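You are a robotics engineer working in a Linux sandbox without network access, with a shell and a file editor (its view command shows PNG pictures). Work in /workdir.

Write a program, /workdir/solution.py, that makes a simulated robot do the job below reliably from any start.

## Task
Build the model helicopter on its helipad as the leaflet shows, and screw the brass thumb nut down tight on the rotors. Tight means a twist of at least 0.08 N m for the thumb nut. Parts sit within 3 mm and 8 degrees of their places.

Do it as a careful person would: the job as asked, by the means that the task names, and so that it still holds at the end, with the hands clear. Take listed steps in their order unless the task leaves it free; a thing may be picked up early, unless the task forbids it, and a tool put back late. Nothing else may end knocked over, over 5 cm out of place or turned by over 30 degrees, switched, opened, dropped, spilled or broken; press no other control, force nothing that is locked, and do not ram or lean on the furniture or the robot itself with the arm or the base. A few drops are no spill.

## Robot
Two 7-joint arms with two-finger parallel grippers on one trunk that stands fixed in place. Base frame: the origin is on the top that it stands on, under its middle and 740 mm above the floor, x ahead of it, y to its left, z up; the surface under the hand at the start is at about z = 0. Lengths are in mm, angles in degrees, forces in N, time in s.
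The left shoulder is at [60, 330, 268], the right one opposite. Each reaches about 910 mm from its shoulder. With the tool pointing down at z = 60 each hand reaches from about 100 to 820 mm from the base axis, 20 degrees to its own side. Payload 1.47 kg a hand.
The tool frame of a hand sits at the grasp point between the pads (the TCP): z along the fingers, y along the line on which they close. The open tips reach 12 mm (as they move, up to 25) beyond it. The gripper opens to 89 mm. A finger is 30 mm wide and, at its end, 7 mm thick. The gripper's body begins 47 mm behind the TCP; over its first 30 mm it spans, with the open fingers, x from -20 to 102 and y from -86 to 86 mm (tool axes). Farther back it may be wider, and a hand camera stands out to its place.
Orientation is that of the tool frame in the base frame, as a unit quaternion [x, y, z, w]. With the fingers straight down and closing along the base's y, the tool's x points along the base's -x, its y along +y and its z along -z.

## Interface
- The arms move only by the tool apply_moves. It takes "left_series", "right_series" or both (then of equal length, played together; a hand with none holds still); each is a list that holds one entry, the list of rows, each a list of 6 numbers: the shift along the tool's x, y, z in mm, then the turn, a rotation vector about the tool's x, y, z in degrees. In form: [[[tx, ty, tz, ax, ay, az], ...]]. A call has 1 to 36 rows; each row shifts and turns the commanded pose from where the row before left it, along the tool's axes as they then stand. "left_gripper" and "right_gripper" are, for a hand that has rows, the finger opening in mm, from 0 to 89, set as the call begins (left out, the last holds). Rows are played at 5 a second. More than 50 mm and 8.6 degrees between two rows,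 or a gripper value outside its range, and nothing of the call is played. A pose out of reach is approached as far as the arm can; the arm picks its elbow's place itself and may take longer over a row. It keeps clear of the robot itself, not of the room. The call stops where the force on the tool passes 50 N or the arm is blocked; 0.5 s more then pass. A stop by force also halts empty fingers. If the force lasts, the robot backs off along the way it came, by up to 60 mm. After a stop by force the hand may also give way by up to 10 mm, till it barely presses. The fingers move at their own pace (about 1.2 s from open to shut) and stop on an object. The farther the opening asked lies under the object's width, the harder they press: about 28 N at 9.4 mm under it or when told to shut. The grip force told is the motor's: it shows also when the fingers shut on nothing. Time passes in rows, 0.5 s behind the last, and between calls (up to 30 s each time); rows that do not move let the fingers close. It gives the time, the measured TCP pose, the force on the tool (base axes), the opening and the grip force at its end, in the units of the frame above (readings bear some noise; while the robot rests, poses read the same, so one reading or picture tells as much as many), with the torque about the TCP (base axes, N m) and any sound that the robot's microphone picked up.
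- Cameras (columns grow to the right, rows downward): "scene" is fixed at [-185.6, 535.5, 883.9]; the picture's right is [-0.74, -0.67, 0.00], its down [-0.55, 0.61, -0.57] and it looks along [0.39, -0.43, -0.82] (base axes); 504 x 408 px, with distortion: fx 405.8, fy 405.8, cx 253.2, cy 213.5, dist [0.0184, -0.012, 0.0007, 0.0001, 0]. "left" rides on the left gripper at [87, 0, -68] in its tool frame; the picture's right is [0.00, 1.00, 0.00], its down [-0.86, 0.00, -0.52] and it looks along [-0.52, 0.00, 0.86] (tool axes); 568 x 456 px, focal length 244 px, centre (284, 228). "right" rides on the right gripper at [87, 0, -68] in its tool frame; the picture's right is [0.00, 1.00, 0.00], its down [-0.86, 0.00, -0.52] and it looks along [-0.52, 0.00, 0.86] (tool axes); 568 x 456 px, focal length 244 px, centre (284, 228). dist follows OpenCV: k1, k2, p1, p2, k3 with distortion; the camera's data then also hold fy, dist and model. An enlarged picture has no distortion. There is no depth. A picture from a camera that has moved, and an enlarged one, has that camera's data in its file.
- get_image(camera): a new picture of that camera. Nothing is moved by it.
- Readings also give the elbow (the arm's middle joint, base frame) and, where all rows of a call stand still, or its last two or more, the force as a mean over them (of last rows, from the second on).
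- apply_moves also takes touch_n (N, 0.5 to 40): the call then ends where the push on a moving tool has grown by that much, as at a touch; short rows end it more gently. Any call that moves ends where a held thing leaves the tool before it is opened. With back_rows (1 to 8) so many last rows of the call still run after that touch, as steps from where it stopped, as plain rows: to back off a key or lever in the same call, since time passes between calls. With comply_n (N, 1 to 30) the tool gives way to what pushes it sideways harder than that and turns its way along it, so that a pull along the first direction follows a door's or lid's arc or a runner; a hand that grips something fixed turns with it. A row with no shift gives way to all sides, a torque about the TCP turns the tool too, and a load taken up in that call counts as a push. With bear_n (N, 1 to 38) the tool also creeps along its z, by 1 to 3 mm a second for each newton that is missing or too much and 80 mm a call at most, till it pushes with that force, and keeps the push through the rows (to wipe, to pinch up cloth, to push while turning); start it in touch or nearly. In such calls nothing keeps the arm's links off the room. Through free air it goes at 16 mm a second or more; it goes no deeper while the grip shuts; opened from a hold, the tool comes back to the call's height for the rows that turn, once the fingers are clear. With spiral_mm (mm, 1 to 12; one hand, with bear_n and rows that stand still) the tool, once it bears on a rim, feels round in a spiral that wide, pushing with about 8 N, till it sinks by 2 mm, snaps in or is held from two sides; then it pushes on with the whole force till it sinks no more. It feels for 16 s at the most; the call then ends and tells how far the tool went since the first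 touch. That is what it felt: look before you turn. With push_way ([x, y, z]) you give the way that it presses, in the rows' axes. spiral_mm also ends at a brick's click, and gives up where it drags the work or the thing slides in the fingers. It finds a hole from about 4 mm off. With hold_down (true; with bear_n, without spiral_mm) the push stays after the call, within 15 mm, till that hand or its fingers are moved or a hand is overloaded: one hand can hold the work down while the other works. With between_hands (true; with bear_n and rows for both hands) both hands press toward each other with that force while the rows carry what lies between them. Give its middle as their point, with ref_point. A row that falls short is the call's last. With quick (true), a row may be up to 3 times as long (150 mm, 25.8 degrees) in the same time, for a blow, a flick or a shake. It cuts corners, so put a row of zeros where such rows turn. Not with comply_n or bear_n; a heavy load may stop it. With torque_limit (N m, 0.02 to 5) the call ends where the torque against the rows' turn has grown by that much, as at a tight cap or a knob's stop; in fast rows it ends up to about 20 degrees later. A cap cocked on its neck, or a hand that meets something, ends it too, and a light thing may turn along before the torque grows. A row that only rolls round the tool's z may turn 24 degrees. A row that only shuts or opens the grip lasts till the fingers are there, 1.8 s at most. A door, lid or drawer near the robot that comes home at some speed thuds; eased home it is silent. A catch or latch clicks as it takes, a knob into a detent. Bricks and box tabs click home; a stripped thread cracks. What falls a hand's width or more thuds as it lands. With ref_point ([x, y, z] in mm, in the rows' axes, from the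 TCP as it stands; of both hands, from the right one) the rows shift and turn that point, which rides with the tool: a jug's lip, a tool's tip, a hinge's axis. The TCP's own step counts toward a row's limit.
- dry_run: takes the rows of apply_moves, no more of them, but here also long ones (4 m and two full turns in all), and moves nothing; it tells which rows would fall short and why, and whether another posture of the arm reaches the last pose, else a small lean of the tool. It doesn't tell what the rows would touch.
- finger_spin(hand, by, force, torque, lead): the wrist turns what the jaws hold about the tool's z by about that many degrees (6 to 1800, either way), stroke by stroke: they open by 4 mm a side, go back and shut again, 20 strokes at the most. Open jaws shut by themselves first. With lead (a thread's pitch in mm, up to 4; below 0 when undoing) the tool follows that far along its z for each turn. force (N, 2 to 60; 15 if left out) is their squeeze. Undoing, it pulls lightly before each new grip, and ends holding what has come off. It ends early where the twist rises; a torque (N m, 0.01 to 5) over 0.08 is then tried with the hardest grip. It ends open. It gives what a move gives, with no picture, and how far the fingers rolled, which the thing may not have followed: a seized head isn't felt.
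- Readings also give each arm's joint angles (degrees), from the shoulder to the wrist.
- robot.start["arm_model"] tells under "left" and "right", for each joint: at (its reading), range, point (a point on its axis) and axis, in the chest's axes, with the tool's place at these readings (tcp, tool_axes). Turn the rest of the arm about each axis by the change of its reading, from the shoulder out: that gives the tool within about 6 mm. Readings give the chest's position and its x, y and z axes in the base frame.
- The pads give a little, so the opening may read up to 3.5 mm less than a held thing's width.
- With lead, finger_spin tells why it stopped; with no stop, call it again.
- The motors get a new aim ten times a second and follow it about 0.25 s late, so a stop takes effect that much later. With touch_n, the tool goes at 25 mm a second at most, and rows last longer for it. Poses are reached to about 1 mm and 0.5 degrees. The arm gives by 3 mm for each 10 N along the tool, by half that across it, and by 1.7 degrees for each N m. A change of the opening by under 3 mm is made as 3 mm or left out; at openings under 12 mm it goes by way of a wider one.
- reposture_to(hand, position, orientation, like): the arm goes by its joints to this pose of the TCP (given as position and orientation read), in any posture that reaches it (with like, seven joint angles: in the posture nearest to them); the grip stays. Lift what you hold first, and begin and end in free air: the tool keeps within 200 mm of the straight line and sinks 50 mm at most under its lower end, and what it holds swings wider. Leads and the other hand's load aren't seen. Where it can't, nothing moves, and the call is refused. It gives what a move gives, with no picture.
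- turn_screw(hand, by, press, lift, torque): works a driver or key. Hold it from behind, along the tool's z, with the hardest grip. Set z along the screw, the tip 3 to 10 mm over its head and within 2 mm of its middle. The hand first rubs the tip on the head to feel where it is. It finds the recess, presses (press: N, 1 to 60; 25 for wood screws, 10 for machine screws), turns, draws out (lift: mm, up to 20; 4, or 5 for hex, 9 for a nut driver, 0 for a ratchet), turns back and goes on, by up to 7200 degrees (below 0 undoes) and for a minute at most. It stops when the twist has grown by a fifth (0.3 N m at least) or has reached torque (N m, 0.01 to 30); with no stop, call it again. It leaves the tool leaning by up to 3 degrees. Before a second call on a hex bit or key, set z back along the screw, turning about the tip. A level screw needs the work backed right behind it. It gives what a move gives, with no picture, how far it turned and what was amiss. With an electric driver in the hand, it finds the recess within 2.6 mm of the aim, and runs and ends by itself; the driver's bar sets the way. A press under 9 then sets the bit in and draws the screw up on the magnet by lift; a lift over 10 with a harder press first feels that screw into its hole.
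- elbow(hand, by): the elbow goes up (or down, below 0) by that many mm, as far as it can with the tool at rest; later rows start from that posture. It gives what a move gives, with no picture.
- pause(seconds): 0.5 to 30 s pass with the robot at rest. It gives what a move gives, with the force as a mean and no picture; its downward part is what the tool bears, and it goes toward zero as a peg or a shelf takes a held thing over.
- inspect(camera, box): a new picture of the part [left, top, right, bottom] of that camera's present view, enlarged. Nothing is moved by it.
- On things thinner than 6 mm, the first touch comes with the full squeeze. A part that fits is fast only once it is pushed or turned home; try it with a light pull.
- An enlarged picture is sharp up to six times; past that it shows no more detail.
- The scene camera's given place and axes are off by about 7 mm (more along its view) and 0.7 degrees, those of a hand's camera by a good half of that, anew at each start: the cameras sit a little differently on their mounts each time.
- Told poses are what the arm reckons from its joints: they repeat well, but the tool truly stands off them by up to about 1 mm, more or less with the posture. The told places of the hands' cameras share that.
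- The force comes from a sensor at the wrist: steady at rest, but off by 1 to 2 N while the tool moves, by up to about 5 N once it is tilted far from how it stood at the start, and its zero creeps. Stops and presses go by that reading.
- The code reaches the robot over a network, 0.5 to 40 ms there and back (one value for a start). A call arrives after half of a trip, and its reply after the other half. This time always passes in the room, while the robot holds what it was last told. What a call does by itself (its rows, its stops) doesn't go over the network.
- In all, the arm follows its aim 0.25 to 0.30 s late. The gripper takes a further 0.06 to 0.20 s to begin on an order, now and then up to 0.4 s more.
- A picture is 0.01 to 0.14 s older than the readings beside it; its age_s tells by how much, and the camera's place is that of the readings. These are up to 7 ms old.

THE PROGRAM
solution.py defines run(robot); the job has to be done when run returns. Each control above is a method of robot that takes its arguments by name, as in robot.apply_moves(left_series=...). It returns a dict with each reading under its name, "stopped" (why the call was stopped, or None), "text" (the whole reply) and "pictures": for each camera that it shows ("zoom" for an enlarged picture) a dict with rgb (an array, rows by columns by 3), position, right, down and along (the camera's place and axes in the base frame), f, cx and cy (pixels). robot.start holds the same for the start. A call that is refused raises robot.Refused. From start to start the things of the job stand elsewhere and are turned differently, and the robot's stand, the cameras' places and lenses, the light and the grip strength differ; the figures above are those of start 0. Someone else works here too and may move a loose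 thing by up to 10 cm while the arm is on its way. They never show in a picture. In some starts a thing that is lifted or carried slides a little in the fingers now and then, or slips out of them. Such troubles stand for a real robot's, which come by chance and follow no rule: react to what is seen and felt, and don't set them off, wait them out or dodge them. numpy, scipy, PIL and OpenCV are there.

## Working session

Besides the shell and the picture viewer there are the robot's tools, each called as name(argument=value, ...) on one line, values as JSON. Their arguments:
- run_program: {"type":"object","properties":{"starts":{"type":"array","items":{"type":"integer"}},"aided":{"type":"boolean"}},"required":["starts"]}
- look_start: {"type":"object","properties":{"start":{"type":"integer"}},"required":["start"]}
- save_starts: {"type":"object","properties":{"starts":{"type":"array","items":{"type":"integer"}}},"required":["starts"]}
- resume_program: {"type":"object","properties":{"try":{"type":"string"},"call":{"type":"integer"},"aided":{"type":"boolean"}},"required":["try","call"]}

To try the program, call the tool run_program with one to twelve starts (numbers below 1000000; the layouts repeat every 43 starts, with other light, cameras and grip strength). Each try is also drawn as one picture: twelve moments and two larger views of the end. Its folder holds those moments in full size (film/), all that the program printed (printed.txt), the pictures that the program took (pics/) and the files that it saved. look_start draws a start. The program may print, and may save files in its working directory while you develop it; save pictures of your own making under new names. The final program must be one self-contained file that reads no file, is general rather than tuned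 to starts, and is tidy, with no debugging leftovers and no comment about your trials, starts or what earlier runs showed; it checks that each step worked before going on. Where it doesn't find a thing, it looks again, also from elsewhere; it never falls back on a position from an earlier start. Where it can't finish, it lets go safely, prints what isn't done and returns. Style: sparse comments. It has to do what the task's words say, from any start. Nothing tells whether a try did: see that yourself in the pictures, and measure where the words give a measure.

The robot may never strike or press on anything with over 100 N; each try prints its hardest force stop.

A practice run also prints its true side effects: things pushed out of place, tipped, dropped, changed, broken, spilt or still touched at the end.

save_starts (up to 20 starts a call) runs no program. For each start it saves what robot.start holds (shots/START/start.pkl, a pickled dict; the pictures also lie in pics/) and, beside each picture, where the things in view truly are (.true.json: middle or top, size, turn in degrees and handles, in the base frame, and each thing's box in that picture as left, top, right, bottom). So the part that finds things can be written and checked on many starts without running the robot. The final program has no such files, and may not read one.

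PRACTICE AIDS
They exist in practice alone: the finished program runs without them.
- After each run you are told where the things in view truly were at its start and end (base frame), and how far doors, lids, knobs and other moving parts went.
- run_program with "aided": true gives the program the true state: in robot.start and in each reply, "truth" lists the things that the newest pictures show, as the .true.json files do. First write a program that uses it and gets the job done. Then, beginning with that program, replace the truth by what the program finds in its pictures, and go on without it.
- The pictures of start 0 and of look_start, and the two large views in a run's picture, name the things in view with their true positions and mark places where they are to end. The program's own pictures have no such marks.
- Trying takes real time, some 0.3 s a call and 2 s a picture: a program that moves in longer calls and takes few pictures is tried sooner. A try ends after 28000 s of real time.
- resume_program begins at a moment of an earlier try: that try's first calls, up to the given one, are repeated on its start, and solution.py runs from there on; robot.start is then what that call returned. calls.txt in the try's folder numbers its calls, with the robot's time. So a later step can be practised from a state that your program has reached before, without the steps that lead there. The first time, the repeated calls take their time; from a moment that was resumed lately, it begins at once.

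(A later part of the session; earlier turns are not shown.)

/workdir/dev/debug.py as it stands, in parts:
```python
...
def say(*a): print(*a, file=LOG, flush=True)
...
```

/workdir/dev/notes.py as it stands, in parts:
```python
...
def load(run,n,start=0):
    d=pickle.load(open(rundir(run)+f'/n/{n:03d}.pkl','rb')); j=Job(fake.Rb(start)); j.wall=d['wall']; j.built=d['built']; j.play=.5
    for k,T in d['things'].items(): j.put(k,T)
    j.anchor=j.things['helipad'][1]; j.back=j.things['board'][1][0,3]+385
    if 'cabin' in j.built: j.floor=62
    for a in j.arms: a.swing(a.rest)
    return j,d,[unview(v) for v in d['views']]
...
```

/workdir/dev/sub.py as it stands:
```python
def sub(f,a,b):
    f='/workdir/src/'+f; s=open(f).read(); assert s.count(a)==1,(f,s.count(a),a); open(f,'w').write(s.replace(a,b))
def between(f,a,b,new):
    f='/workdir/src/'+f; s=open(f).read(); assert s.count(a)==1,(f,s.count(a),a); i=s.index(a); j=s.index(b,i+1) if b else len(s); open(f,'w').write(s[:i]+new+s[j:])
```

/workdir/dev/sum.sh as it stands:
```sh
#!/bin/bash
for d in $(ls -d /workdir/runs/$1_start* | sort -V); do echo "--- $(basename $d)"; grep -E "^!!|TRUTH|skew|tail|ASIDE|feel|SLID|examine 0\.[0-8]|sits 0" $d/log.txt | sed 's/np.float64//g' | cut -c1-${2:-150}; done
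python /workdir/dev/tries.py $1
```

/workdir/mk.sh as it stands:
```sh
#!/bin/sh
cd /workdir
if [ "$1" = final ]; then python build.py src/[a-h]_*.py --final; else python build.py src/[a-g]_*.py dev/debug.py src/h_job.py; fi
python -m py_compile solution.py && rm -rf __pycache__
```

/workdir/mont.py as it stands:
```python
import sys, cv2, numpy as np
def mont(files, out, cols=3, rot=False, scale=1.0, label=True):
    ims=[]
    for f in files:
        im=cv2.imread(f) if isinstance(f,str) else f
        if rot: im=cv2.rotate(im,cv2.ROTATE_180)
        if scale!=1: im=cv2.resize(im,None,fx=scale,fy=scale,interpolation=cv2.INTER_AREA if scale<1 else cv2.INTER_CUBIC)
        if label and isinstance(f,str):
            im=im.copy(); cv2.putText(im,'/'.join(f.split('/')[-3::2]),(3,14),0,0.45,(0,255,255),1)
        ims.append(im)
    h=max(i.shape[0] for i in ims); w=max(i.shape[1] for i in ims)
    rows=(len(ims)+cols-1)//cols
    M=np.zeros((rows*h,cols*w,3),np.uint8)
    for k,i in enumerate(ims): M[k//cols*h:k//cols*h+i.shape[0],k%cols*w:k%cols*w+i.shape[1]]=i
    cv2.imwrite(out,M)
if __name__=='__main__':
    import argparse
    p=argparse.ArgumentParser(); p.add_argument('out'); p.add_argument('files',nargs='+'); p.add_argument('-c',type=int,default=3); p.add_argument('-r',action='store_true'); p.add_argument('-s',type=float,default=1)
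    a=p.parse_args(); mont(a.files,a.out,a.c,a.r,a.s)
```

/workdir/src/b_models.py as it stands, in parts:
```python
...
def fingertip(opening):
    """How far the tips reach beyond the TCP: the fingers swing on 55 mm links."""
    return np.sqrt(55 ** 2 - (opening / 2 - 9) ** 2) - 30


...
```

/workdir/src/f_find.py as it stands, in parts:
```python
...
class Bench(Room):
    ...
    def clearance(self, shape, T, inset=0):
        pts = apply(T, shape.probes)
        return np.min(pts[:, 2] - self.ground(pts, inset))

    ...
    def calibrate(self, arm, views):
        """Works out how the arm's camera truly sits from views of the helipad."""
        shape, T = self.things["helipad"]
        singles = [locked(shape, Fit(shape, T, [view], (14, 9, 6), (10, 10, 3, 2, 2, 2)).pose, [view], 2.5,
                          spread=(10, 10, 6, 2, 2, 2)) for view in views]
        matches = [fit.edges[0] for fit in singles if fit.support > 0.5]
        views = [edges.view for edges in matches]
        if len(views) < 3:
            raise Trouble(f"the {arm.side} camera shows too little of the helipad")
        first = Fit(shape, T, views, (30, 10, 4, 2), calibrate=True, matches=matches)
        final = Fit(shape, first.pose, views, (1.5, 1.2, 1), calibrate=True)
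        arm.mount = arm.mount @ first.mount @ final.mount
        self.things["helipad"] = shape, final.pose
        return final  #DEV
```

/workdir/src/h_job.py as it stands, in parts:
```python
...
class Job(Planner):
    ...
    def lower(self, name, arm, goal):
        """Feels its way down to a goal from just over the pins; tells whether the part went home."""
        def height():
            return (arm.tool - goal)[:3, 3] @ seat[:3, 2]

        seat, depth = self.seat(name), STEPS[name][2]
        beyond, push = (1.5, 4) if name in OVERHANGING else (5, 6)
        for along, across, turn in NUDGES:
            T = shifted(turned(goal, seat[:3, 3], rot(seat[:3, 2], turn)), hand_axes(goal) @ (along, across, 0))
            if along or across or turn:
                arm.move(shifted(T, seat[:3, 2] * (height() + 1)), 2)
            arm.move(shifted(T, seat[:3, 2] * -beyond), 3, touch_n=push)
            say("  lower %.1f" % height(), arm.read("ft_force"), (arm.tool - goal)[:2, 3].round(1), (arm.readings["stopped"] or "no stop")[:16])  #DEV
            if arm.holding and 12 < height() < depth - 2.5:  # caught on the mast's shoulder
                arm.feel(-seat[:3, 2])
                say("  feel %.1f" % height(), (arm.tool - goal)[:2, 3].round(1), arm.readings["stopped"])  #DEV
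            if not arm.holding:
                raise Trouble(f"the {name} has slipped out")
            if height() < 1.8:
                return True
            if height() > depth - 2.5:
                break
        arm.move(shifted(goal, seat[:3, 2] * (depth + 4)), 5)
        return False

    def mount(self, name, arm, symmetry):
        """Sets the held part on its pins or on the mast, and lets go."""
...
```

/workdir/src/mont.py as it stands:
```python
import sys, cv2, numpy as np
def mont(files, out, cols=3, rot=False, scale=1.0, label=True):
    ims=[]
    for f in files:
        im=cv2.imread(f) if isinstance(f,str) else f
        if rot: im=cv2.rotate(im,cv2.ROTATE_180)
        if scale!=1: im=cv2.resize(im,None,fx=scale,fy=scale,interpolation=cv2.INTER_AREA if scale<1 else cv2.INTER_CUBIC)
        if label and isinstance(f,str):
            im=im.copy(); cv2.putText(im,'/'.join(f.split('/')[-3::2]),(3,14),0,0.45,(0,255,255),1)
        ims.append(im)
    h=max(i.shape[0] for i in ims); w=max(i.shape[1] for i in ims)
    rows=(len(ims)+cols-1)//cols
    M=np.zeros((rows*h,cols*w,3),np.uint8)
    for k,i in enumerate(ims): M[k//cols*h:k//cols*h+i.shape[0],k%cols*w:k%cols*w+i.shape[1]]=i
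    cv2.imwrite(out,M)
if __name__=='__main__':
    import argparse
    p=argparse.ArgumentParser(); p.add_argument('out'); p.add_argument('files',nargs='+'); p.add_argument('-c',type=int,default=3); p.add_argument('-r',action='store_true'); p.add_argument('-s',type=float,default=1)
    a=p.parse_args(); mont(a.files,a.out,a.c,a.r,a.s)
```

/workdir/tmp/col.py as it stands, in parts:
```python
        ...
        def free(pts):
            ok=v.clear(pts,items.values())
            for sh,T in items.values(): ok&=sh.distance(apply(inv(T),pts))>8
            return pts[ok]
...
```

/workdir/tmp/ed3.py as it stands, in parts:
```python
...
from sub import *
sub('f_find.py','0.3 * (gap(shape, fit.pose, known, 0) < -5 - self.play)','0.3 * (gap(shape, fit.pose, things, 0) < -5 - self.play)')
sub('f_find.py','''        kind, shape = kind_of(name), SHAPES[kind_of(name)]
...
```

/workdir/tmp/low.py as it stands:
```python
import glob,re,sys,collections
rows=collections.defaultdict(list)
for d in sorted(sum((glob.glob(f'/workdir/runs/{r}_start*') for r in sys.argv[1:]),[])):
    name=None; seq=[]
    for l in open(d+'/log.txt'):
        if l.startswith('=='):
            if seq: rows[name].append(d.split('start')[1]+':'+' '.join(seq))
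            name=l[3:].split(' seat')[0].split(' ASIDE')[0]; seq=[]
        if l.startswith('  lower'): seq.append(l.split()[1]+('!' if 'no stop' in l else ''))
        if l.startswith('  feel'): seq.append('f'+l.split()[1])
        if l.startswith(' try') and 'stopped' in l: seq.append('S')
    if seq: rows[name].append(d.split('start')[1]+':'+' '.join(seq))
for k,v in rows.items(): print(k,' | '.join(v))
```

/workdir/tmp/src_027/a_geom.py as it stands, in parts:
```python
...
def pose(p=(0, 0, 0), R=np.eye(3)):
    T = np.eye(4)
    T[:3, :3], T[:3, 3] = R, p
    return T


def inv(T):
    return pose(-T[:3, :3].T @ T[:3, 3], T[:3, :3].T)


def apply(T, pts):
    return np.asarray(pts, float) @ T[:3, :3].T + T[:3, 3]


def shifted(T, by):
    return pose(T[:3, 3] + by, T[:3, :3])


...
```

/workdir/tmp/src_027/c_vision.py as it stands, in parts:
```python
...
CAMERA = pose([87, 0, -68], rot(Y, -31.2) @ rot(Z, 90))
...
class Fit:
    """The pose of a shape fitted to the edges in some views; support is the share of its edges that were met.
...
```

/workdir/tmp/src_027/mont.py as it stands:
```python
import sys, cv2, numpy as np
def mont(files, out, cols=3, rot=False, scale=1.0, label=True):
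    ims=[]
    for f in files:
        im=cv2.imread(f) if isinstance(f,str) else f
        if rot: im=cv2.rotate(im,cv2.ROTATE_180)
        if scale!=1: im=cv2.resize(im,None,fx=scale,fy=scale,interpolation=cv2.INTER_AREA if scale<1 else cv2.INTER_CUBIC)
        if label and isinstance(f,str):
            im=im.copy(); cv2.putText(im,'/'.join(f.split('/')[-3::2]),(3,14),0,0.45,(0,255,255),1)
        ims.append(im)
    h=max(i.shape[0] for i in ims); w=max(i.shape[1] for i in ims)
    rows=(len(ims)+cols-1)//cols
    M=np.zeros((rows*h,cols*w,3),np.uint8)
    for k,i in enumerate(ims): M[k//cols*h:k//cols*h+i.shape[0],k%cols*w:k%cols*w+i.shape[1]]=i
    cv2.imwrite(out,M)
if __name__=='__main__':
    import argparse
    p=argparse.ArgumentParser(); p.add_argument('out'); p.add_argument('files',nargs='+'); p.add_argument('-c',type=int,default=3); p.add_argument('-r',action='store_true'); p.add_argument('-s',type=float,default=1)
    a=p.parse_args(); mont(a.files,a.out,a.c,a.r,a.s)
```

View /workdir/tmp/a.png

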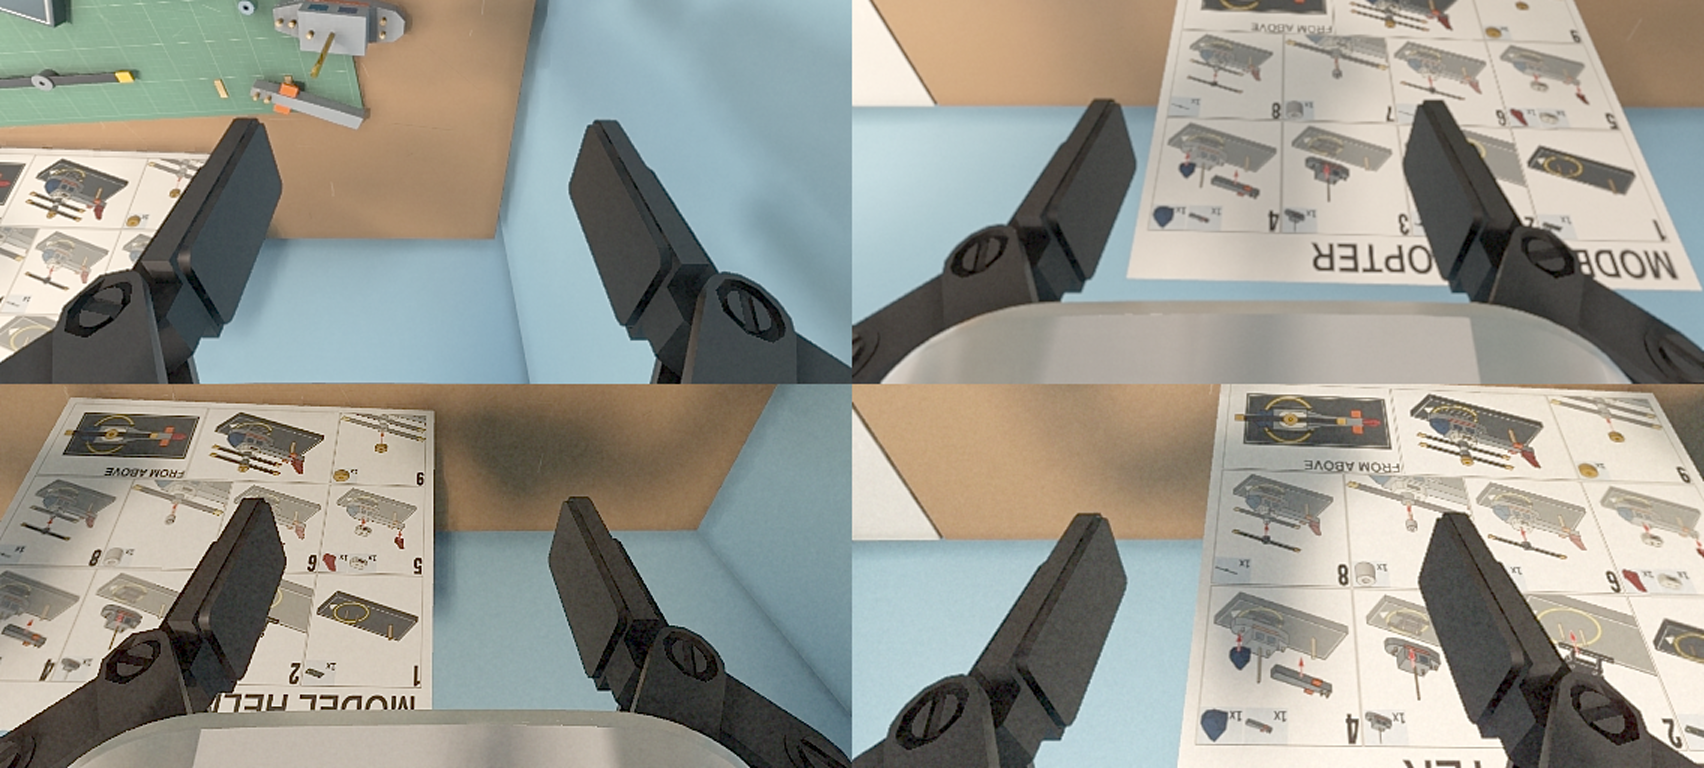

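```bash
cd /workdir && sed -i 's/03\[6-9\]/03[7-9]/' tmp/cal3.py && timeout 570 python tmp/cal3.py
```

```text
037_start12 | l s0.44 m[ 0.7 -0.8  9.1] cal[ 3.4 -0.6 11.6] d[-2.9 -0.4 -2.4] | r s0.61 m[ 4.8 -0.1 -1.3] cal[ 3.2  0.7 -5.9] d[ 0.4 -1.8  5. ]
037_start15 | l s0.60 m[0.  3.  1.5] cal[-0.9  2.2 -3.2] d[ 0.3 -0.6  5.2] | r s0.62 m[-0.2  2.   4.5] cal[2.  1.9 1.2] d[-0.7 -0.9  3.7]
037_start16 | l s0.62 m[1.  3.2 1.8] cal[-2.   5.3 -3.5] d[ 1.1 -2.   5.2] | r s0.70 m[-0.1  3.1 13.2] cal[ 0.4  3.7 10.9] d[-0.3 -0.8  2.3]
037_start18 | l s0.55 m[ 2.1 -0.8  8. ] cal[ 2.3 -0.2  3.3] d[-0.8 -0.3  4.6] | r s0.63 m[-2.8  1.6 -3.6] cal[ 0.2  2.  -7.2] d[-1.  -0.7  3.7]
037_start19 | l s0.55 m[ 1.3 -0.1  8.1] cal[2.7 0.2 3.7] d[-1.1 -0.4  4.4] | r s0.47 m[ 0.5 -0.8  6.7] cal[ 3.9 -1.4 -5.8] d[-4.3 -0.1 12.8]
037_start20 | l s0.64 m[ 1.2 -2.7  7.1] cal[ 0.4 -2.   4.3] d[ 0.6 -0.9  2.9] | r s0.55 m[ 0.  -0.1  6.7] cal[-1.8  0.4  2.5] d[ 0.8 -0.9  4.4]
038_start21 | l s0.68 m[0.7 4.6 4.2] cal[0.1 4.7 2.1] d[ 0.3 -0.2  2.1] | r s0.48 m[ 2.1 -0.1  0.8] cal[ 4.1 -0.5 -1.9] d[-1.5  0.8  2.6]
038_start22 | l s0.56 m[ 1.7 -0.1  2.2] cal[2.5 0.9 1.8] d[-0.8 -0.   0. ] | r s0.65 m[-0.3  0.2 -2.2] cal[ 0.2  1.1 -5.5] d[-0.4 -1.4  3.5]
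038_start23 | l s0.59 m[2.  1.6 7.9] cal[1.6 3.  3.4] d[-0.4 -1.4  4.5] | r s0.54 m[-3.   1.2  3.3] cal[-2.9  2.2 -3.3] d[ 0.  -1.   6.6]
038_start24 | l s0.65 m[ 2.2 -0.3 -0.5] cal[ 0.1  0.4 -5.2] d[ 0.6 -0.7  4.7] | r s0.54 m[ 0.2 -0.4  8.7] cal[ 4.1 -0.7  7. ] d[-1.6  0.4  1.7]
038_start25 | l s0.63 m[ 0.  -0.1  4.2] cal[0.9 1.2 0.7] d[-0.5 -0.8  3.3] | r s0.64 m[-1.2 -2.   9. ] cal[ 0.3 -1.   4.5] d[-1.3 -1.2  4.7]
038_start26 | l s0.59 m[1.4 2.1 2.5] cal[ 1.9  3.3 -1.7] d[ 0.4 -2.3  4.7] | r s0.59 m[-1.2  2.9 -4.8] cal[  0.8   4.8 -10.1] d[-1.1 -1.2  5. ]
039_start22 | l s0.56 m[ 1.7 -0.1  2.2] cal[2.5 1.1 1.5] d[-0.8 -0.2  0.3] | r s0.65 m[-0.3  0.2 -2.2] cal[ 0.2  1.2 -5.2] d[-0.4 -1.4  3.2]
039_start24 | l s0.65 m[ 2.2 -0.3 -0.5] cal[ 0.1 -0.  -4.8] d[ 0.5 -0.4  4.4] | r s0.54 m[ 0.3 -0.3  8.7] cal[ 3.9 -0.7  7. ] d[-1.6  0.5  1.7]
039_start27 | l s0.47 m[-1.2 -2.3 -0.5] cal[-5.1  0.4  2. ] d[ 3.9 -3.3 -2.3] | r s0.64 m[ 0.8  3.  10.9] cal[2.8 3.6 6.8] d[-0.7 -0.9  4.2]
039_start28 | l s0.64 m[ 3.1 -1.3 -6.3] cal[ 0.9 -1.3 -9.2] d[ 0.6 -0.2  2.9] | r s0.55 m[-0.8 -1.   5.7] cal[1.7 0.5 0.4] d[-1.5 -1.2  5.1]
039_start29 | l s0.56 m[ 1.5  1.2 -4.5] cal[-0.6  2.9 -8.9] d[ 0.9 -1.2  4.2] | r s0.47 m[-2.6 -2.9 -0.9] cal[-3.  -2.7 -6. ] d[-0.2  0.3  5. ]
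039_start30 | l s0.51 m[ 2.   0.7 -5.2] cal[ 3.9  3.6 -0. ] d[-1.3 -2.5 -5.3] | r s0.60 m[ 0.5 -1.6  8.1] cal[ 0.5 -1.1  5.9] d[-0.2 -0.5  2.3]
040_start31 | l s0.63 m[-1.3  0.   7.3] cal[ 0.   0.9 -0. ] d[-0.7 -1.8  7.8] | r s0.51 m[2.6 3.  1.2] cal[ 3.3  4.6 -4. ] d[-0.9 -1.8  5.3]
040_start32 | l s0.62 m[ 3.9 -0.6  7.7] cal[2.3 0.3 3.3] d[ 0.1 -1.3  4.5] | r s0.61 m[-0.1  2.7  4. ] cal[-2.1  4.8 -2.1] d[ 0.9 -2.   6. ]
040_start33 | l s0.60 m[ 2.7  0.7 -6.2] cal[ 2.7 -0.8 -6.4] d[-0.3  1.   0.3] | r s0.61 m[-0.4 -1.4  8.5] cal[ 1.4 -1.7  5.6] d[-0.9 -0.   3.1]
040_start34 | l s0.58 m[ 2.  -0.1  0.7] cal[ 0.9  1.6 -4.3] d[ 0.3 -1.2  4.8] | r s0.54 m[-0.  -0.9 -5.9] cal[-1.9  1.4 -3.8] d[ 1.8 -2.4 -2. ]
040_start35 | l s0.62 m[-0.8 -3.1  0.7] cal[-1.2 -2.7 -4.2] d[ 0.8 -0.7  5. ] | r s0.66 m[-2.9 -1.4  2.1] cal[-1.6 -0.5 -1.9] d[-0.7 -1.   4.1]
040_start36 | l s0.56 m[ 2.4 -1.9  7.2] cal[ 1.2 -3.7  6.9] d[0.4 1.2 0.5] | r s0.56 m[-2.5  1.9  7.4] cal[-2.1  2.8  1.5] d[-0.3 -2.2  6.5]
0 [-0.7  -0.96  4.15] [1.11 0.84 2.56]
1 [ 0.27 -0.75  4.3 ] [1.18 1.01 2.99]
```

View /workdir/tmp/a.png

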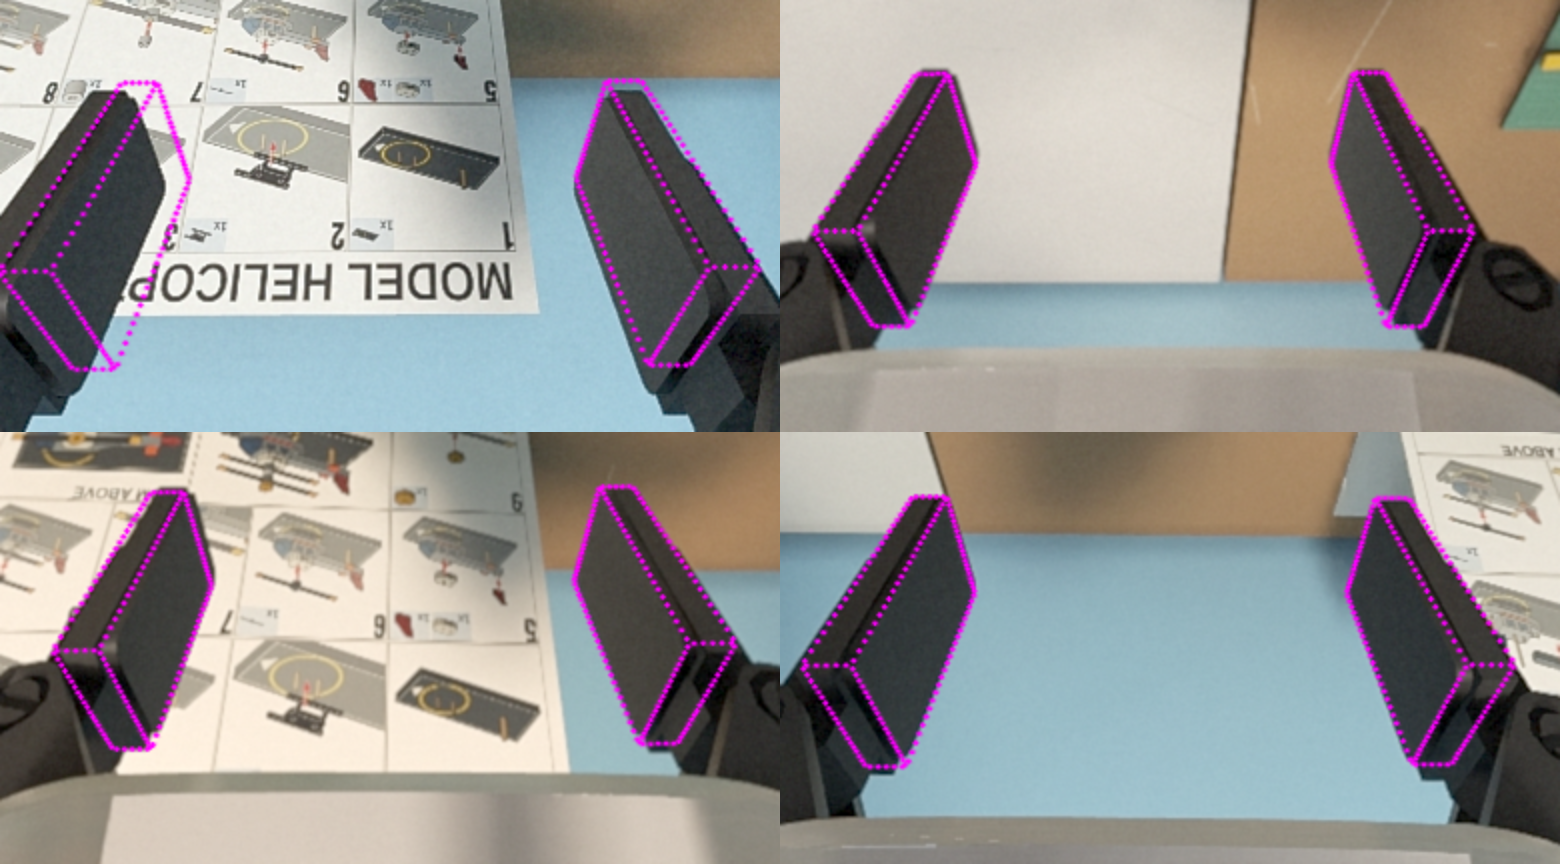

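```bash
cd /workdir && cat > tmp/cal4.py <<'EOF'
import sys,glob,json,pickle; sys.path.insert(0,'/workdir/dev')
from notes import *
def gapw(rgb):
    g=cv2.GaussianBlur(np.log(rgb.mean(2).astype(np.float32)+40),(0,0),1)
    g=cv2.GaussianBlur(rgb.mean(2).astype(np.float32),(0,0),1)
    up=cv2.resize(g[295:355],None,fx=10,fy=1,interpolation=cv2.INTER_CUBIC); d=np.gradient(up,axis=1)/(up+60)**.5
    L=1500+np.argmax(d[:,1500:2250],1); R=3430+np.argmin(d[:,3430:4180],1)
    from scipy.ndimage import median_filter
    w=median_filter((R-L)/10,5); return w.min(),295+w.argmin()
rows=[]
for d in sorted(glob.glob('runs/03[7-9]_*')+glob.glob('runs/04*')):
    cp=pickle.load(open(d+'/cp_helipad.pkl','rb')); out=d[-11:]
    for side,M in zip(('left','right'),cp['mounts']):
        f=json.load(open(d+f'/pics/000_{side}.json'))['f']; rgb=cv2.imread(d+f'/pics/000_{side}.png')
        w,row=gapw(rgb); depth=f*88.8/w; exp=apply(inv(CAMERA@M),(-15,0,fingertip(88.8)))[2]
        out+=f" | {side[0]} f{f} w{w:.1f} row{row} depth {depth:.1f} calz {M[2,3]:.1f} d {depth-exp:.1f}"
        rows.append((side=='left',depth-exp))
    print(out)
r=np.array(rows)
for k in (0,1): print(k,np.median(r[r[:,0]==k,1:],0),r[r[:,0]==k,1:].std(0))
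EOF
python tmp/cal4.py
```

```text
037_start12 | l f244.3 w205.0 row330 depth 105.8 calz 11.6 d -4.0 | r f244.3 w177.0 row314 depth 122.6 calz -5.9 d -4.7
037_start15 | l f244.3 w180.1 row308 depth 120.5 calz -3.2 d -4.6 | r f244.3 w186.1 row316 depth 116.6 calz 1.2 d -3.9
037_start16 | l f244.3 w180.0 row308 depth 120.5 calz -3.5 d -4.4 | r f244.3 w203.1 row323 depth 106.8 calz 10.9 d -3.6
037_start18 | l f244.3 w189.1 row325 depth 114.7 calz 3.3 d -3.1 | r f244.3 w173.0 row307 depth 125.4 calz -7.2 d -3.1
037_start19 | l f244.3 w173.1 row326 depth 125.3 calz 3.7 d 7.7 | r f244.3 w176.9 row319 depth 122.6 calz -5.8 d -4.7
037_start20 | l f244.3 w172.9 row305 depth 125.5 calz 4.3 d 8.5 | r f244.3 w188.1 row321 depth 115.3 calz 2.5 d -3.5
038_start21 | l f244.3 w186.9 row310 depth 116.1 calz 2.1 d -3.1 | r f244.3 w183.0 row321 depth 118.5 calz -1.9 d -4.6
038_start22 | l f244.3 w187.1 row323 depth 115.9 calz 1.8 d -3.3 | r f244.3 w176.0 row342 depth 123.3 calz -5.5 d -3.9
038_start23 | l f244.3 w192.0 row319 depth 113.0 calz 3.4 d -4.7 | r f244.3 w182.0 row314 depth 119.2 calz -3.3 d -5.3
038_start24 | l f244.3 w178.9 row317 depth 121.3 calz -5.2 d -5.1 | r f244.3 w196.1 row328 depth 110.6 calz 7.0 d -3.7
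038_start25 | l f244.3 w186.1 row320 depth 116.6 calz 0.7 d -3.7 | r f244.3 w194.1 row328 depth 111.8 calz 4.5 d -5.0
038_start26 | l f244.3 w181.1 row311 depth 119.8 calz -1.7 d -3.4 | r f244.3 w171.1 row304 depth 126.8 calz -10.1 d -4.3
039_start22 | l f244.3 w187.1 row323 depth 115.9 calz 1.5 d -3.6 | r f244.3 w176.0 row342 depth 123.3 calz -5.2 d -3.6
039_start24 | l f244.3 w178.9 row317 depth 121.3 calz -4.8 d -4.8 | r f244.3 w196.1 row328 depth 110.6 calz 7.0 d -3.7
039_start27 | l f244.3 w165.0 row299 depth 131.5 calz 2.0 d 12.2 | r f244.3 w197.9 row318 depth 109.6 calz 6.8 d -4.9
039_start28 | l f244.3 w170.1 row316 depth 127.5 calz -9.2 d -2.8 | r f244.3 w187.1 row321 depth 115.9 calz 0.4 d -4.7
039_start29 | l f244.3 w170.1 row310 depth 127.5 calz -8.9 d -2.5 | r f244.3 w177.1 row323 depth 122.5 calz -6.0 d -4.6
039_start30 | l f244.3 w178.9 row337 depth 121.3 calz -0.0 d 0.1 | r f244.3 w192.1 row326 depth 112.9 calz 5.9 d -2.4
040_start31 | l f244.3 w191.0 row323 depth 113.6 calz -0.0 d -7.9 | r f244.3 w163.1 row341 depth 133.0 calz -4.0 d 7.7
040_start32 | l f244.3 w183.1 row310 depth 118.5 calz 3.3 d 0.4 | r f244.3 w183.1 row308 depth 118.5 calz -2.1 d -5.0
040_start33 | l f244.3 w175.0 row315 depth 124.0 calz -6.4 d -4.0 | r f244.3 w194.1 row329 depth 111.8 calz 5.6 d -3.9
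040_start34 | l f244.3 w179.0 row316 depth 121.2 calz -4.3 d -4.2 | r f244.3 w180.1 row315 depth 120.5 calz -3.8 d -4.7
040_start35 | l f244.3 w178.0 row322 depth 121.9 calz -4.2 d -3.9 | r f244.3 w163.9 row341 depth 132.4 calz -1.9 d 9.4
040_start36 | l f244.3 w197.0 row335 depth 110.1 calz 6.9 d -4.2 | r f244.3 w188.0 row315 depth 115.4 calz 1.5 d -4.7
0 [-4.11] [3.6]
1 [-3.63] [4.66]
```

```bash
cd /workdir && cat > tmp/e4.py <<'EOF'
import sys; sys.path.insert(0,'dev')
from sub import *
between('f_find.py','        first = Fit(shape, T, views, (30, 10, 4, 2)','        self.things["helipad"] = shape, final.pose',
'''        free = Fit(shape, T, views, (30, 10, 4, 2), calibrate=True, matches=matches)
        del self.things["helipad"]
        lying, spread = shifted(free.pose, -Z * (self.clearance(shape, free.pose, 2) + 0.6)), (20, 20, 0.5, 20, 20, 20)
        rough = Fit(shape, lying, views, (10, 4, 2), spread, calibrate=True, matches=matches)
        final = Fit(shape, rough.pose, views, (1.5, 1.2, 1), spread, calibrate=True)
        arm.mount = arm.mount @ free.mount @ rough.mount @ final.mount
        say("calibrated", len(views), free.pose[2, 3].round(1), final.pose[2, 3].round(1), free.mount[:3, 3], arm.mount[:3, 3])  #DEV
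''')
sub('h_job.py','arm.holding and 12 < height()','arm.holding and 10.5 < height()')
EOF
python tmp/e4.py && ./mk.sh && python -c "import solution"
```

```text
(no output)
```

run_program(starts=[37,38,39,40,41,42], aided=true)

```text
start 37: the program ran to its end; ended at 989 s after 641 calls; force stops 0; side effects: none; picture: runs/041_start37/film.png
truly, at the start (base frame, mm): helipad middle [257.0, 3.0, 37.0], turned -87.0 degrees; landing gear middle [211.0, 296.0, 16.0], turned -95.0 degrees; cabin middle [327.0, 228.0, 63.0], turned 95.0 degrees; canopy middle [303.0, -378.0, 20.0], turned 51.0 degrees; tail boom middle [420.0, 321.0, 22.0], turned 121.0 degrees; tail fin middle [221.0, -414.0, 6.0], turned -48.0 degrees; engine cowl middle [452.0, -275.0, 16.0], turned 107.0 degrees; rotor middle [389.0, 31.0, 15.0], turned -87.0 degrees; rotor middle [379.0, -319.0, 15.0], turned -71.0 degrees; rotor spacer middle [393.0, 194.0, 14.0], turned 126.0 degrees; thumb nut middle [461.0, -29.0, 15.0], turned -29.0 degrees; helicopter leaflet middle [612.0, 12.0, 133.0], turned -90.0 degrees; helicopter project board middle [325.0, 7.0, 6.0], turned -87.0 degrees
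truly, at the end (base frame, mm): helipad middle [257.0, 4.0, 37.0], turned -87.0 degrees; landing gear middle [260.0, -47.0, 34.0], turned 93.0 degrees; cabin middle [260.0, -50.0, 96.0], turned -86.0 degrees; canopy middle [263.0, -96.0, 70.0], turned -86.0 degrees; tail boom middle [253.0, 52.0, 77.0], turned -87.0 degrees; tail fin middle [251.0, 106.0, 97.0], turned -87.0 degrees; engine cowl middle [259.0, -42.0, 91.0], turned -86.0 degrees; rotor middle [260.0, -47.0, 106.0], turned 95.0 degrees; rotor middle [260.0, -47.0, 132.0], turned -88.0 degrees; rotor spacer middle [260.0, -47.0, 119.0], turned 40.0 degrees; thumb nut middle [260.0, -47.0, 146.0], turned -115.0 degrees
the cabin doesn't go on; trying again
the nut didn't come up with the hand; trying again
The helicopter is built and its nut is tight.

start 38: the program ran to its end; ended at 878 s after 571 calls; force stops 0; side effects: none; picture: runs/041_start38/film.png
truly, at the start (base frame, mm): helipad middle [267.0, -45.0, 37.0], turned -90.0 degrees; landing gear middle [438.0, 299.0, 16.0], turned -107.0 degrees; cabin middle [318.0, 305.0, 63.0], turned -173.0 degrees; canopy middle [203.0, -351.0, 21.0], turned -42.0 degrees; tail boom middle [474.0, 202.0, 20.0], turned -179.0 degrees; tail fin middle [265.0, -211.0, 25.0], turned -165.0 degrees; engine cowl middle [312.0, -302.0, 16.0], turned 14.0 degrees; rotor middle [431.0, -157.0, 15.0], turned -75.0 degrees; rotor middle [483.0, -340.0, 14.0], turned 172.0 degrees; rotor spacer middle [382.0, 65.0, 14.0], turned 19.0 degrees; thumb nut middle [310.0, -366.0, 15.0], turned 75.0 degrees; helicopter project board middle [335.0, -45.0, 6.0], turned -90.0 degrees; helicopter leaflet middle [591.0, -64.0, 133.0], turned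 -91.0 degrees
truly, at the end (base frame, mm): helipad middle [267.0, -45.0, 37.0], turned -90.0 degrees; landing gear middle [267.0, -95.0, 34.0], turned -90.0 degrees; cabin middle [267.0, -98.0, 96.0], turned -89.0 degrees; canopy middle [268.0, -145.0, 70.0], turned -89.0 degrees; tail boom middle [267.0, 3.0, 77.0], turned -91.0 degrees; tail fin middle [267.0, 58.0, 97.0], turned -90.0 degrees; engine cowl middle [267.0, -91.0, 91.0], turned -89.0 degrees; rotor middle [267.0, -95.0, 106.0], turned -89.0 degrees; rotor middle [267.0, -95.0, 132.0], turned -88.0 degrees; rotor spacer middle [267.0, -96.0, 119.0], turned 111.0 degrees; thumb nut middle [267.0, -95.0, 146.0], turned -1.0 degrees
The helicopter is built and its nut is tight.

start 39: the program ran to its end; ended at 870 s after 581 calls; force stops 0; side effects: none; picture: runs/041_start39/film.png
truly, at the start (base frame, mm): helipad middle [244.0, -17.0, 37.0], turned 132.0 degrees; landing gear middle [190.0, 233.0, 12.0], turned 114.0 degrees; cabin middle [326.0, 198.0, 63.0], turned -43.0 degrees; canopy middle [313.0, -440.0, 17.0], turned 90.0 degrees; tail boom middle [294.0, 329.0, 20.0], turned -7.0 degrees; tail fin middle [157.0, -383.0, 6.0], turned -72.0 degrees; engine cowl middle [453.0, -98.0, 16.0], turned -50.0 degrees; rotor middle [400.0, -25.0, 15.0], turned -90.0 degrees; rotor middle [396.0, -328.0, 15.0], turned 110.0 degrees; rotor spacer middle [486.0, 208.0, 6.0], turned -48.0 degrees; thumb nut middle [450.0, -159.0, 15.0], turned -66.0 degrees; helicopter project board middle [335.0, -45.0, 6.0], turned -90.0 degrees; helicopter leaflet middle [609.0, -80.0, 133.0], turned -92.0 degrees
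truly, at the end (base frame, mm): helipad middle [243.0, -17.0, 37.0], turned 132.0 degrees; landing gear middle [210.0, 20.0, 33.0], turned -48.0 degrees; cabin middle [208.0, 22.0, 96.0], turned 133.0 degrees; canopy middle [176.0, 56.0, 69.0], turned 133.0 degrees; tail boom middle [276.0, -53.0, 77.0], turned 131.0 degrees; tail fin middle [312.0, -94.0, 97.0], turned 131.0 degrees; engine cowl middle [212.0, 17.0, 91.0], turned 134.0 degrees; rotor middle [209.0, 20.0, 132.0], turned 133.0 degrees; rotor middle [210.0, 20.0, 106.0], turned 132.0 degrees; rotor spacer middle [209.0, 20.0, 119.0], turned -132.0 degrees; thumb nut middle [210.0, 20.0, 146.0], turned 71.0 degrees
the cowl didn't come up with the hand; trying again
The helicopter is built and its nut is tight.

start 40: the program ran to its end; ended at 858 s after 560 calls; force stops 0; side effects: none; picture: runs/041_start40/film.png
truly, at the start (base frame, mm): helipad middle [261.0, -13.0, 37.0], turned -88.0 degrees; landing gear middle [184.0, 274.0, 16.0], turned -159.0 degrees; cabin middle [330.0, 224.0, 63.0], turned -94.0 degrees; canopy middle [255.0, -290.0, 21.0], turned 173.0 degrees; tail boom middle [447.0, 281.0, 20.0], turned 13.0 degrees; tail fin middle [168.0, -335.0, 6.0], turned 74.0 degrees; engine cowl middle [345.0, -207.0, 16.0], turned -175.0 degrees; rotor middle [388.0, 42.0, 15.0], turned -116.0 degrees; rotor middle [402.0, -248.0, 15.0], turned -88.0 degrees; rotor spacer middle [234.0, 352.0, 14.0], turned -128.0 degrees; thumb nut middle [353.0, -326.0, 15.0], turned -144.0 degrees; helicopter leaflet middle [602.0, -8.0, 133.0], turned -91.0 degrees; helicopter project board middle [329.0, -10.0, 6.0], turned -88.0 degrees
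truly, at the end (base frame, mm): helipad middle [261.0, -13.0, 37.0], turned -88.0 degrees; landing gear middle [263.0, -63.0, 34.0], turned -88.0 degrees; cabin middle [263.0, -65.0, 96.0], turned -87.0 degrees; canopy middle [266.0, -112.0, 70.0], turned -87.0 degrees; tail boom middle [259.0, 36.0, 77.0], turned -88.0 degrees; tail fin middle [258.0, 91.0, 97.0], turned -88.0 degrees; engine cowl middle [263.0, -58.0, 91.0], turned -87.0 degrees; rotor middle [263.0, -63.0, 106.0], turned 93.0 degrees; rotor middle [263.0, -62.0, 132.0], turned -86.0 degrees; rotor spacer middle [263.0, -63.0, 119.0], turned 145.0 degrees; thumb nut middle [263.0, -62.0, 146.0], turned 148.0 degrees
The helicopter is built and its nut is tight.

start 41: the program ran to its end; ended at 787 s after 515 calls; force stops 0; side effects: none; picture: runs/041_start41/film.png
truly, at the start (base frame, mm): helipad middle [267.0, 55.0, 37.0], turned -90.0 degrees; landing gear middle [187.0, 345.0, 14.0], turned 7.0 degrees; cabin middle [350.0, 326.0, 63.0], turned 109.0 degrees; canopy middle [217.0, -288.0, 21.0], turned -128.0 degrees; tail boom middle [486.0, 379.0, 17.0], turned 101.0 degrees; tail fin middle [307.0, -324.0, 25.0], turned 2.0 degrees; engine cowl middle [409.0, -105.0, 16.0], turned 175.0 degrees; rotor middle [423.0, 37.0, 15.0], turned 101.0 degrees; rotor middle [496.0, -228.0, 7.0], turned 172.0 degrees; rotor spacer middle [414.0, 167.0, 14.0], turned -108.0 degrees; thumb nut middle [359.0, -48.0, 15.0], turned -64.0 degrees; helicopter leaflet middle [604.0, 49.0, 133.0], turned -90.0 degrees; helicopter project board middle [335.0, 55.0, 6.0], turned -90.0 degrees
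truly, at the end (base frame, mm): helipad middle [267.0, 55.0, 37.0], turned -90.0 degrees; landing gear middle [267.0, 5.0, 34.0], turned -90.0 degrees; cabin middle [267.0, 2.0, 96.0], turned -89.0 degrees; canopy middle [268.0, -45.0, 70.0], turned -89.0 degrees; tail boom middle [266.0, 104.0, 77.0], turned -90.0 degrees; tail fin middle [267.0, 158.0, 97.0], turned -90.0 degrees; engine cowl middle [267.0, 9.0, 91.0], turned -89.0 degrees; rotor middle [267.0, 5.0, 106.0], turned 91.0 degrees; rotor middle [267.0, 5.0, 132.0], turned 91.0 degrees; thumb nut middle [267.0, 5.0, 146.0], turned -105.0 degrees
the fin isn't where it was; trying again
The helicopter is built and its nut is tight.

start 42: the program ran to its end; ended at 1043 s after 833 calls; force stops 0; side effects: none; picture: runs/041_start42/film.png
truly, at the start (base frame, mm): helipad middle [134.0, 94.0, 34.0], turned -84.0 degrees; landing gear middle [195.0, 310.0, 16.0], turned -90.0 degrees; cabin middle [179.0, 433.0, 63.0], turned 58.0 degrees; canopy middle [169.0, -153.0, 21.0], turned 96.0 degrees; tail boom middle [354.0, 398.0, 20.0], turned -106.0 degrees; tail fin middle [181.0, -237.0, 25.0], turned 113.0 degrees; engine cowl middle [416.0, -30.0, 16.0], turned 66.0 degrees; rotor middle [311.0, 147.0, 15.0], turned 90.0 degrees; rotor middle [378.0, -238.0, 15.0], turned 59.0 degrees; rotor spacer middle [441.0, 241.0, 7.0], turned -84.0 degrees; thumb nut middle [306.0, -7.0, 15.0], turned 78.0 degrees; helicopter leaflet middle [560.0, 100.0, 133.0], turned -89.0 degrees; helicopter project board middle [285.0, 105.0, 6.0], turned -90.0 degrees
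truly, at the end (base frame, mm): helipad middle [134.0, 94.0, 34.0], turned -84.0 degrees; landing gear middle [139.0, 45.0, 31.0], turned -84.0 degrees; cabin middle [133.0, 42.0, 93.0], turned -84.0 degrees; canopy middle [313.0, -120.0, 21.0], turned -60.0 degrees; tail boom middle [125.0, 144.0, 74.0], turned -85.0 degrees; tail fin middle [181.0, -237.0, 25.0], turned 113.0 degrees; engine cowl middle [416.0, -30.0, 16.0], turned 66.0 degrees; rotor middle [311.0, 147.0, 15.0], turned 90.0 degrees; rotor middle [378.0, -238.0, 15.0], turned 59.0 degrees; rotor spacer middle [441.0, 241.0, 7.0], turned -84.0 degrees; thumb nut middle [306.0, -7.0, 15.0], turned 78.0 degrees
the left arm was stopped: stopped (left hand): the held thing left the tool; the commanded pose is now the mea; trying again
the canopy didn't come up with the hand; trying again
the canopy isn't where it was; trying again
Not finished: the canopy could not be got right. Parts not on: canopy, cowl, fin, rotor, spacer, second rotor, nut. The nut is not tight.
```

```bash
cd /workdir; for s in 37 38 39 40 41; do echo "-- $s"; grep -h "TRUTH\|skew\|^tail\|rocked\|pushed\|!!\|ASIDE\|crowded\|calibrated" runs/041_start$s/log.txt | sed 's/np.float64//g' | cut -c1-200; done; python tmp/low.py 041 | cut -c1-250; grep "calibrated\|==\|!!\|crowded\|^{" runs/041_start42/log.txt | cut -c1-200 | head -14
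```

```text
-- 37
calibrated 4 6.6 7.5 [ 3.1  0.3 -7.9] [ 3.   0.2 -8.8]
calibrated 4 7.6 7.8 [ 4.1 -0.1  1.6] [ 4.1 -0.1  1.4]
!! the cabin doesn't go on
== fin ASIDE r c165/69 w30+16 lean 21>59 s0 d-0.8 at [ 233.1 -403.8    9.1] 454.4
!! the nut didn't come up with the hand
skew [(1.3), (-1.9)]
skew [(1.6), (-1.5)]
tail -0.3
TRUTH 10 gear 1.1/0; cabin 1.0/1; canopy 0.4/1; boom 1.5/0; fin 1.2/0; cowl 1.0/1; rotor 0.9/2; d rotor 0.9/-1; spacer 0.9/0; nut 0.8/0 clock 988.5
-- 38
calibrated 4 8.5 8.0 [ 2.9  3.  -2.8] [ 2.9  2.9 -2.4]
calibrated 4 8.2 8.0 [-4.4  0.5 -2.3] [-4.4  0.5 -2. ]
skew [(-0.6), (-0.5)]
skew [(1.3), (1.7)]
tail -1.4
tail 0.3
TRUTH 10 gear 0.2/0; cabin 0.4/1; canopy 1.1/1; boom 1.1/-1; fin 0.5/0; cowl 0.4/1; rotor 0.4/1; d rotor 0.5/2; spacer 0.8/0; nut 0.4/0 clock 877.8
-- 39
calibrated 4 7.8 7.7 [2.2 3.3 3. ] [2.4 3.6 3.2]
calibrated 4 7.6 7.8 [ 0.5 -2.2  0.1] [ 0.6 -1.9  0.1]
!! the cowl didn't come up with the hand
== fin ASIDE r c366/78 w30+16 lean 29>26 s-4 d-1.5 at [ 172.7 -377.6    9.1] 350.3
== fin ASIDE r c130/40 w30+16 lean 11>69 s0 d2.2 at [300.9 266.1  17.1] 405.1
skew [(-0.6), (0.3)]
skew [(-0.3), (0.7)]
tail 0.1
TRUTH 10 gear 1.2/0; cabin 1.7/1; canopy 1.4/1; boom 0.8/-1; fin 1.3/-1; cowl 1.0/2; d rotor 1.2/1; rotor 1.8/0; spacer 1.1/0; nut 2.3/0 clock 869.9
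-- 40
calibrated 3 9.0 8.2 [1.8 3.6 3.8] [2.2 3.5 4.7]
calibrated 4 8.9 8.0 [5.2 4.2 6.5] [5.3 3.9 7.4]
== fin ASIDE l c282/53 w30+16 lean 10>10 s4 d1.5 at [ 183.6 -339.7    9.1] 298.4
crowded by rotor 34 130.90941635361202 125.10561039180368
== fin ASIDE l c131/55 w30+16 lean 11>73 s4 d0.7 at [421.6 -56.4  17.1] 347.3
skew [(-0.1), (0.1)]
skew [(1.0), (2.2)]
tail 1.8
tail -0.5
TRUTH 10 gear 0.3/0; cabin 1.0/1; canopy 1.5/1; boom 0.5/0; fin 0.7/0; cowl 1.0/1; rotor 0.7/1; d rotor 1.0/2; spacer 0.8/0; nut 0.7/0 clock 858.1
-- 41
calibrated 4 8.7 8.3 [1.5 2.8 3.3] [1.5 2.7 3.6]
calibrated 4 9.8 8.2 [-0.7  2.8  2.7] [-0.5  2.6  4.2]
== gear ASIDE r c74/54 w6+16 lean 1>8 s8 d2.2 at [187.2 344.8   7.4] 86.0
!! the fin isn't where it was
skew [(-0.1), (-0.0)]
skew [(1.2), (1.5)]
tail 0.2
rocked 0.03 [-0.4  0.3 -0. ] [-0.1  0.9  0. ]
TRUTH 10 gear 0.4/0; cabin 0.9/1; canopy 1.1/1; boom 2.2/0; fin 1.9/0; cowl 0.9/1; rotor 1.1/1; d rotor 1.6/1; spacer 1.3/0; nut 1.8/0 clock 787.2
gear 37:0.9 | 38:0.2 | 39:0.5 | 40:0.4 | 41:0.4 | 42:0.4
cabin 37:9.6 9.3 10.9 10.0 9.7 10.0 10.7 10.5 | 37:0.3 | 38:9.2 9.4 10.5 0.7 | 39:0.6 | 40:0.7 | 41:1.1 | 42:0.7
boom 37:7.4 8.2 8.7 0.4 | 38:0.5 | 39:8.3 0.7 | 40:7.2 6.7 -0.2 | 41:0.4 | 42:0.0
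canopy 37:-0.0 | 38:-0.3! | 39:-0.5! | 40:-0.3! | 41:0.4
cowl 37:54.5 f0.3 | 38:54.1 f0.2 | 39:0.6 | 40:0.5 | 41:0.5
fin 37:-0.1! | 38:8.7 -0.1 | 39:-0.5! | 40:-1.2! | 41:0.5
rotor 37:0.5 | 38:38.4 f0.4 | 39:38.1 f0.2 | 40:0.3 | 41:-0.2
spacer 37:1.0 | 38:0.5 | 39:24.5 f0.2 | 40:0.9 | 41:0.7
second rotor 37:12.7 f0.2 | 38:1.0 | 39:0.4 | 40:-0.6 | 41:-0.3
nut 37:0.7 | 38:-0.5 | 39:0.2 | 40:0.3 | 41:1.1
calibrated 4 5.3 6.2 [-1.5  2.7 -4.7] [-1.6  3.1 -5.4]
calibrated 4 4.4 6.2 [ 3.2  3.8 -1.4] [ 3.1  4.7 -3. ]
{'rotor': 1.1, 'second rotor': 0.96, 'cabin': 1.08, 'boom': 1.07, 'gear': 0.91, 'cowl': 1.12, 'canopy': 0.92, 'fin': 1.06, 'nut': 1.04, 'spacer': 0.9} [137.1  94.6   6.2] [ 0.3  6.2 57. ]
== gear seat r c21/8 w54+16 lean 10>4 s0 d6.0 at [195. 310.   8.] 97.8
== cabin ASIDE l c36/11 w44+16 lean 20>20 s-0 d11.2 at [177.1 433.1   8. ] 143.8
== cabin seat r c66/41 w44+16 lean 20>21 s4 d8.2 at [ 315.  -123.3    8. ] 205.8
== boom seat r c44/19 w22+16 lean 10>11 s0 d3.8 at [353.8 399.4   8. ] 255.3
== canopy ASIDE l c10/1 w34+16 lean 0>0 s0 d4.5 at [ 168.8 -153.3    8. ] 297.8
!! the left arm was stopped: stopped (left hand): the held thing left the tool; the commanded pose is now the measured one
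crowded by fin 26 163.82614102583133 163.82614102583133
== canopy ASIDE l c164/26 w42+16 lean 26>72 s-0 d6.0 at [ 233.  -170.8   27.5] 376.6
!! the canopy didn't come up with the hand
== canopy ASIDE l c13/1 w34+16 lean 0>0 s0 d4.5 at [ 281.1 -200.6    8. ] 411.9
== canopy ASIDE r c5/1 w34+16 lean 0>0 s0 d4.5 at [ 314.7 -122.7    8. ] 454.4
```

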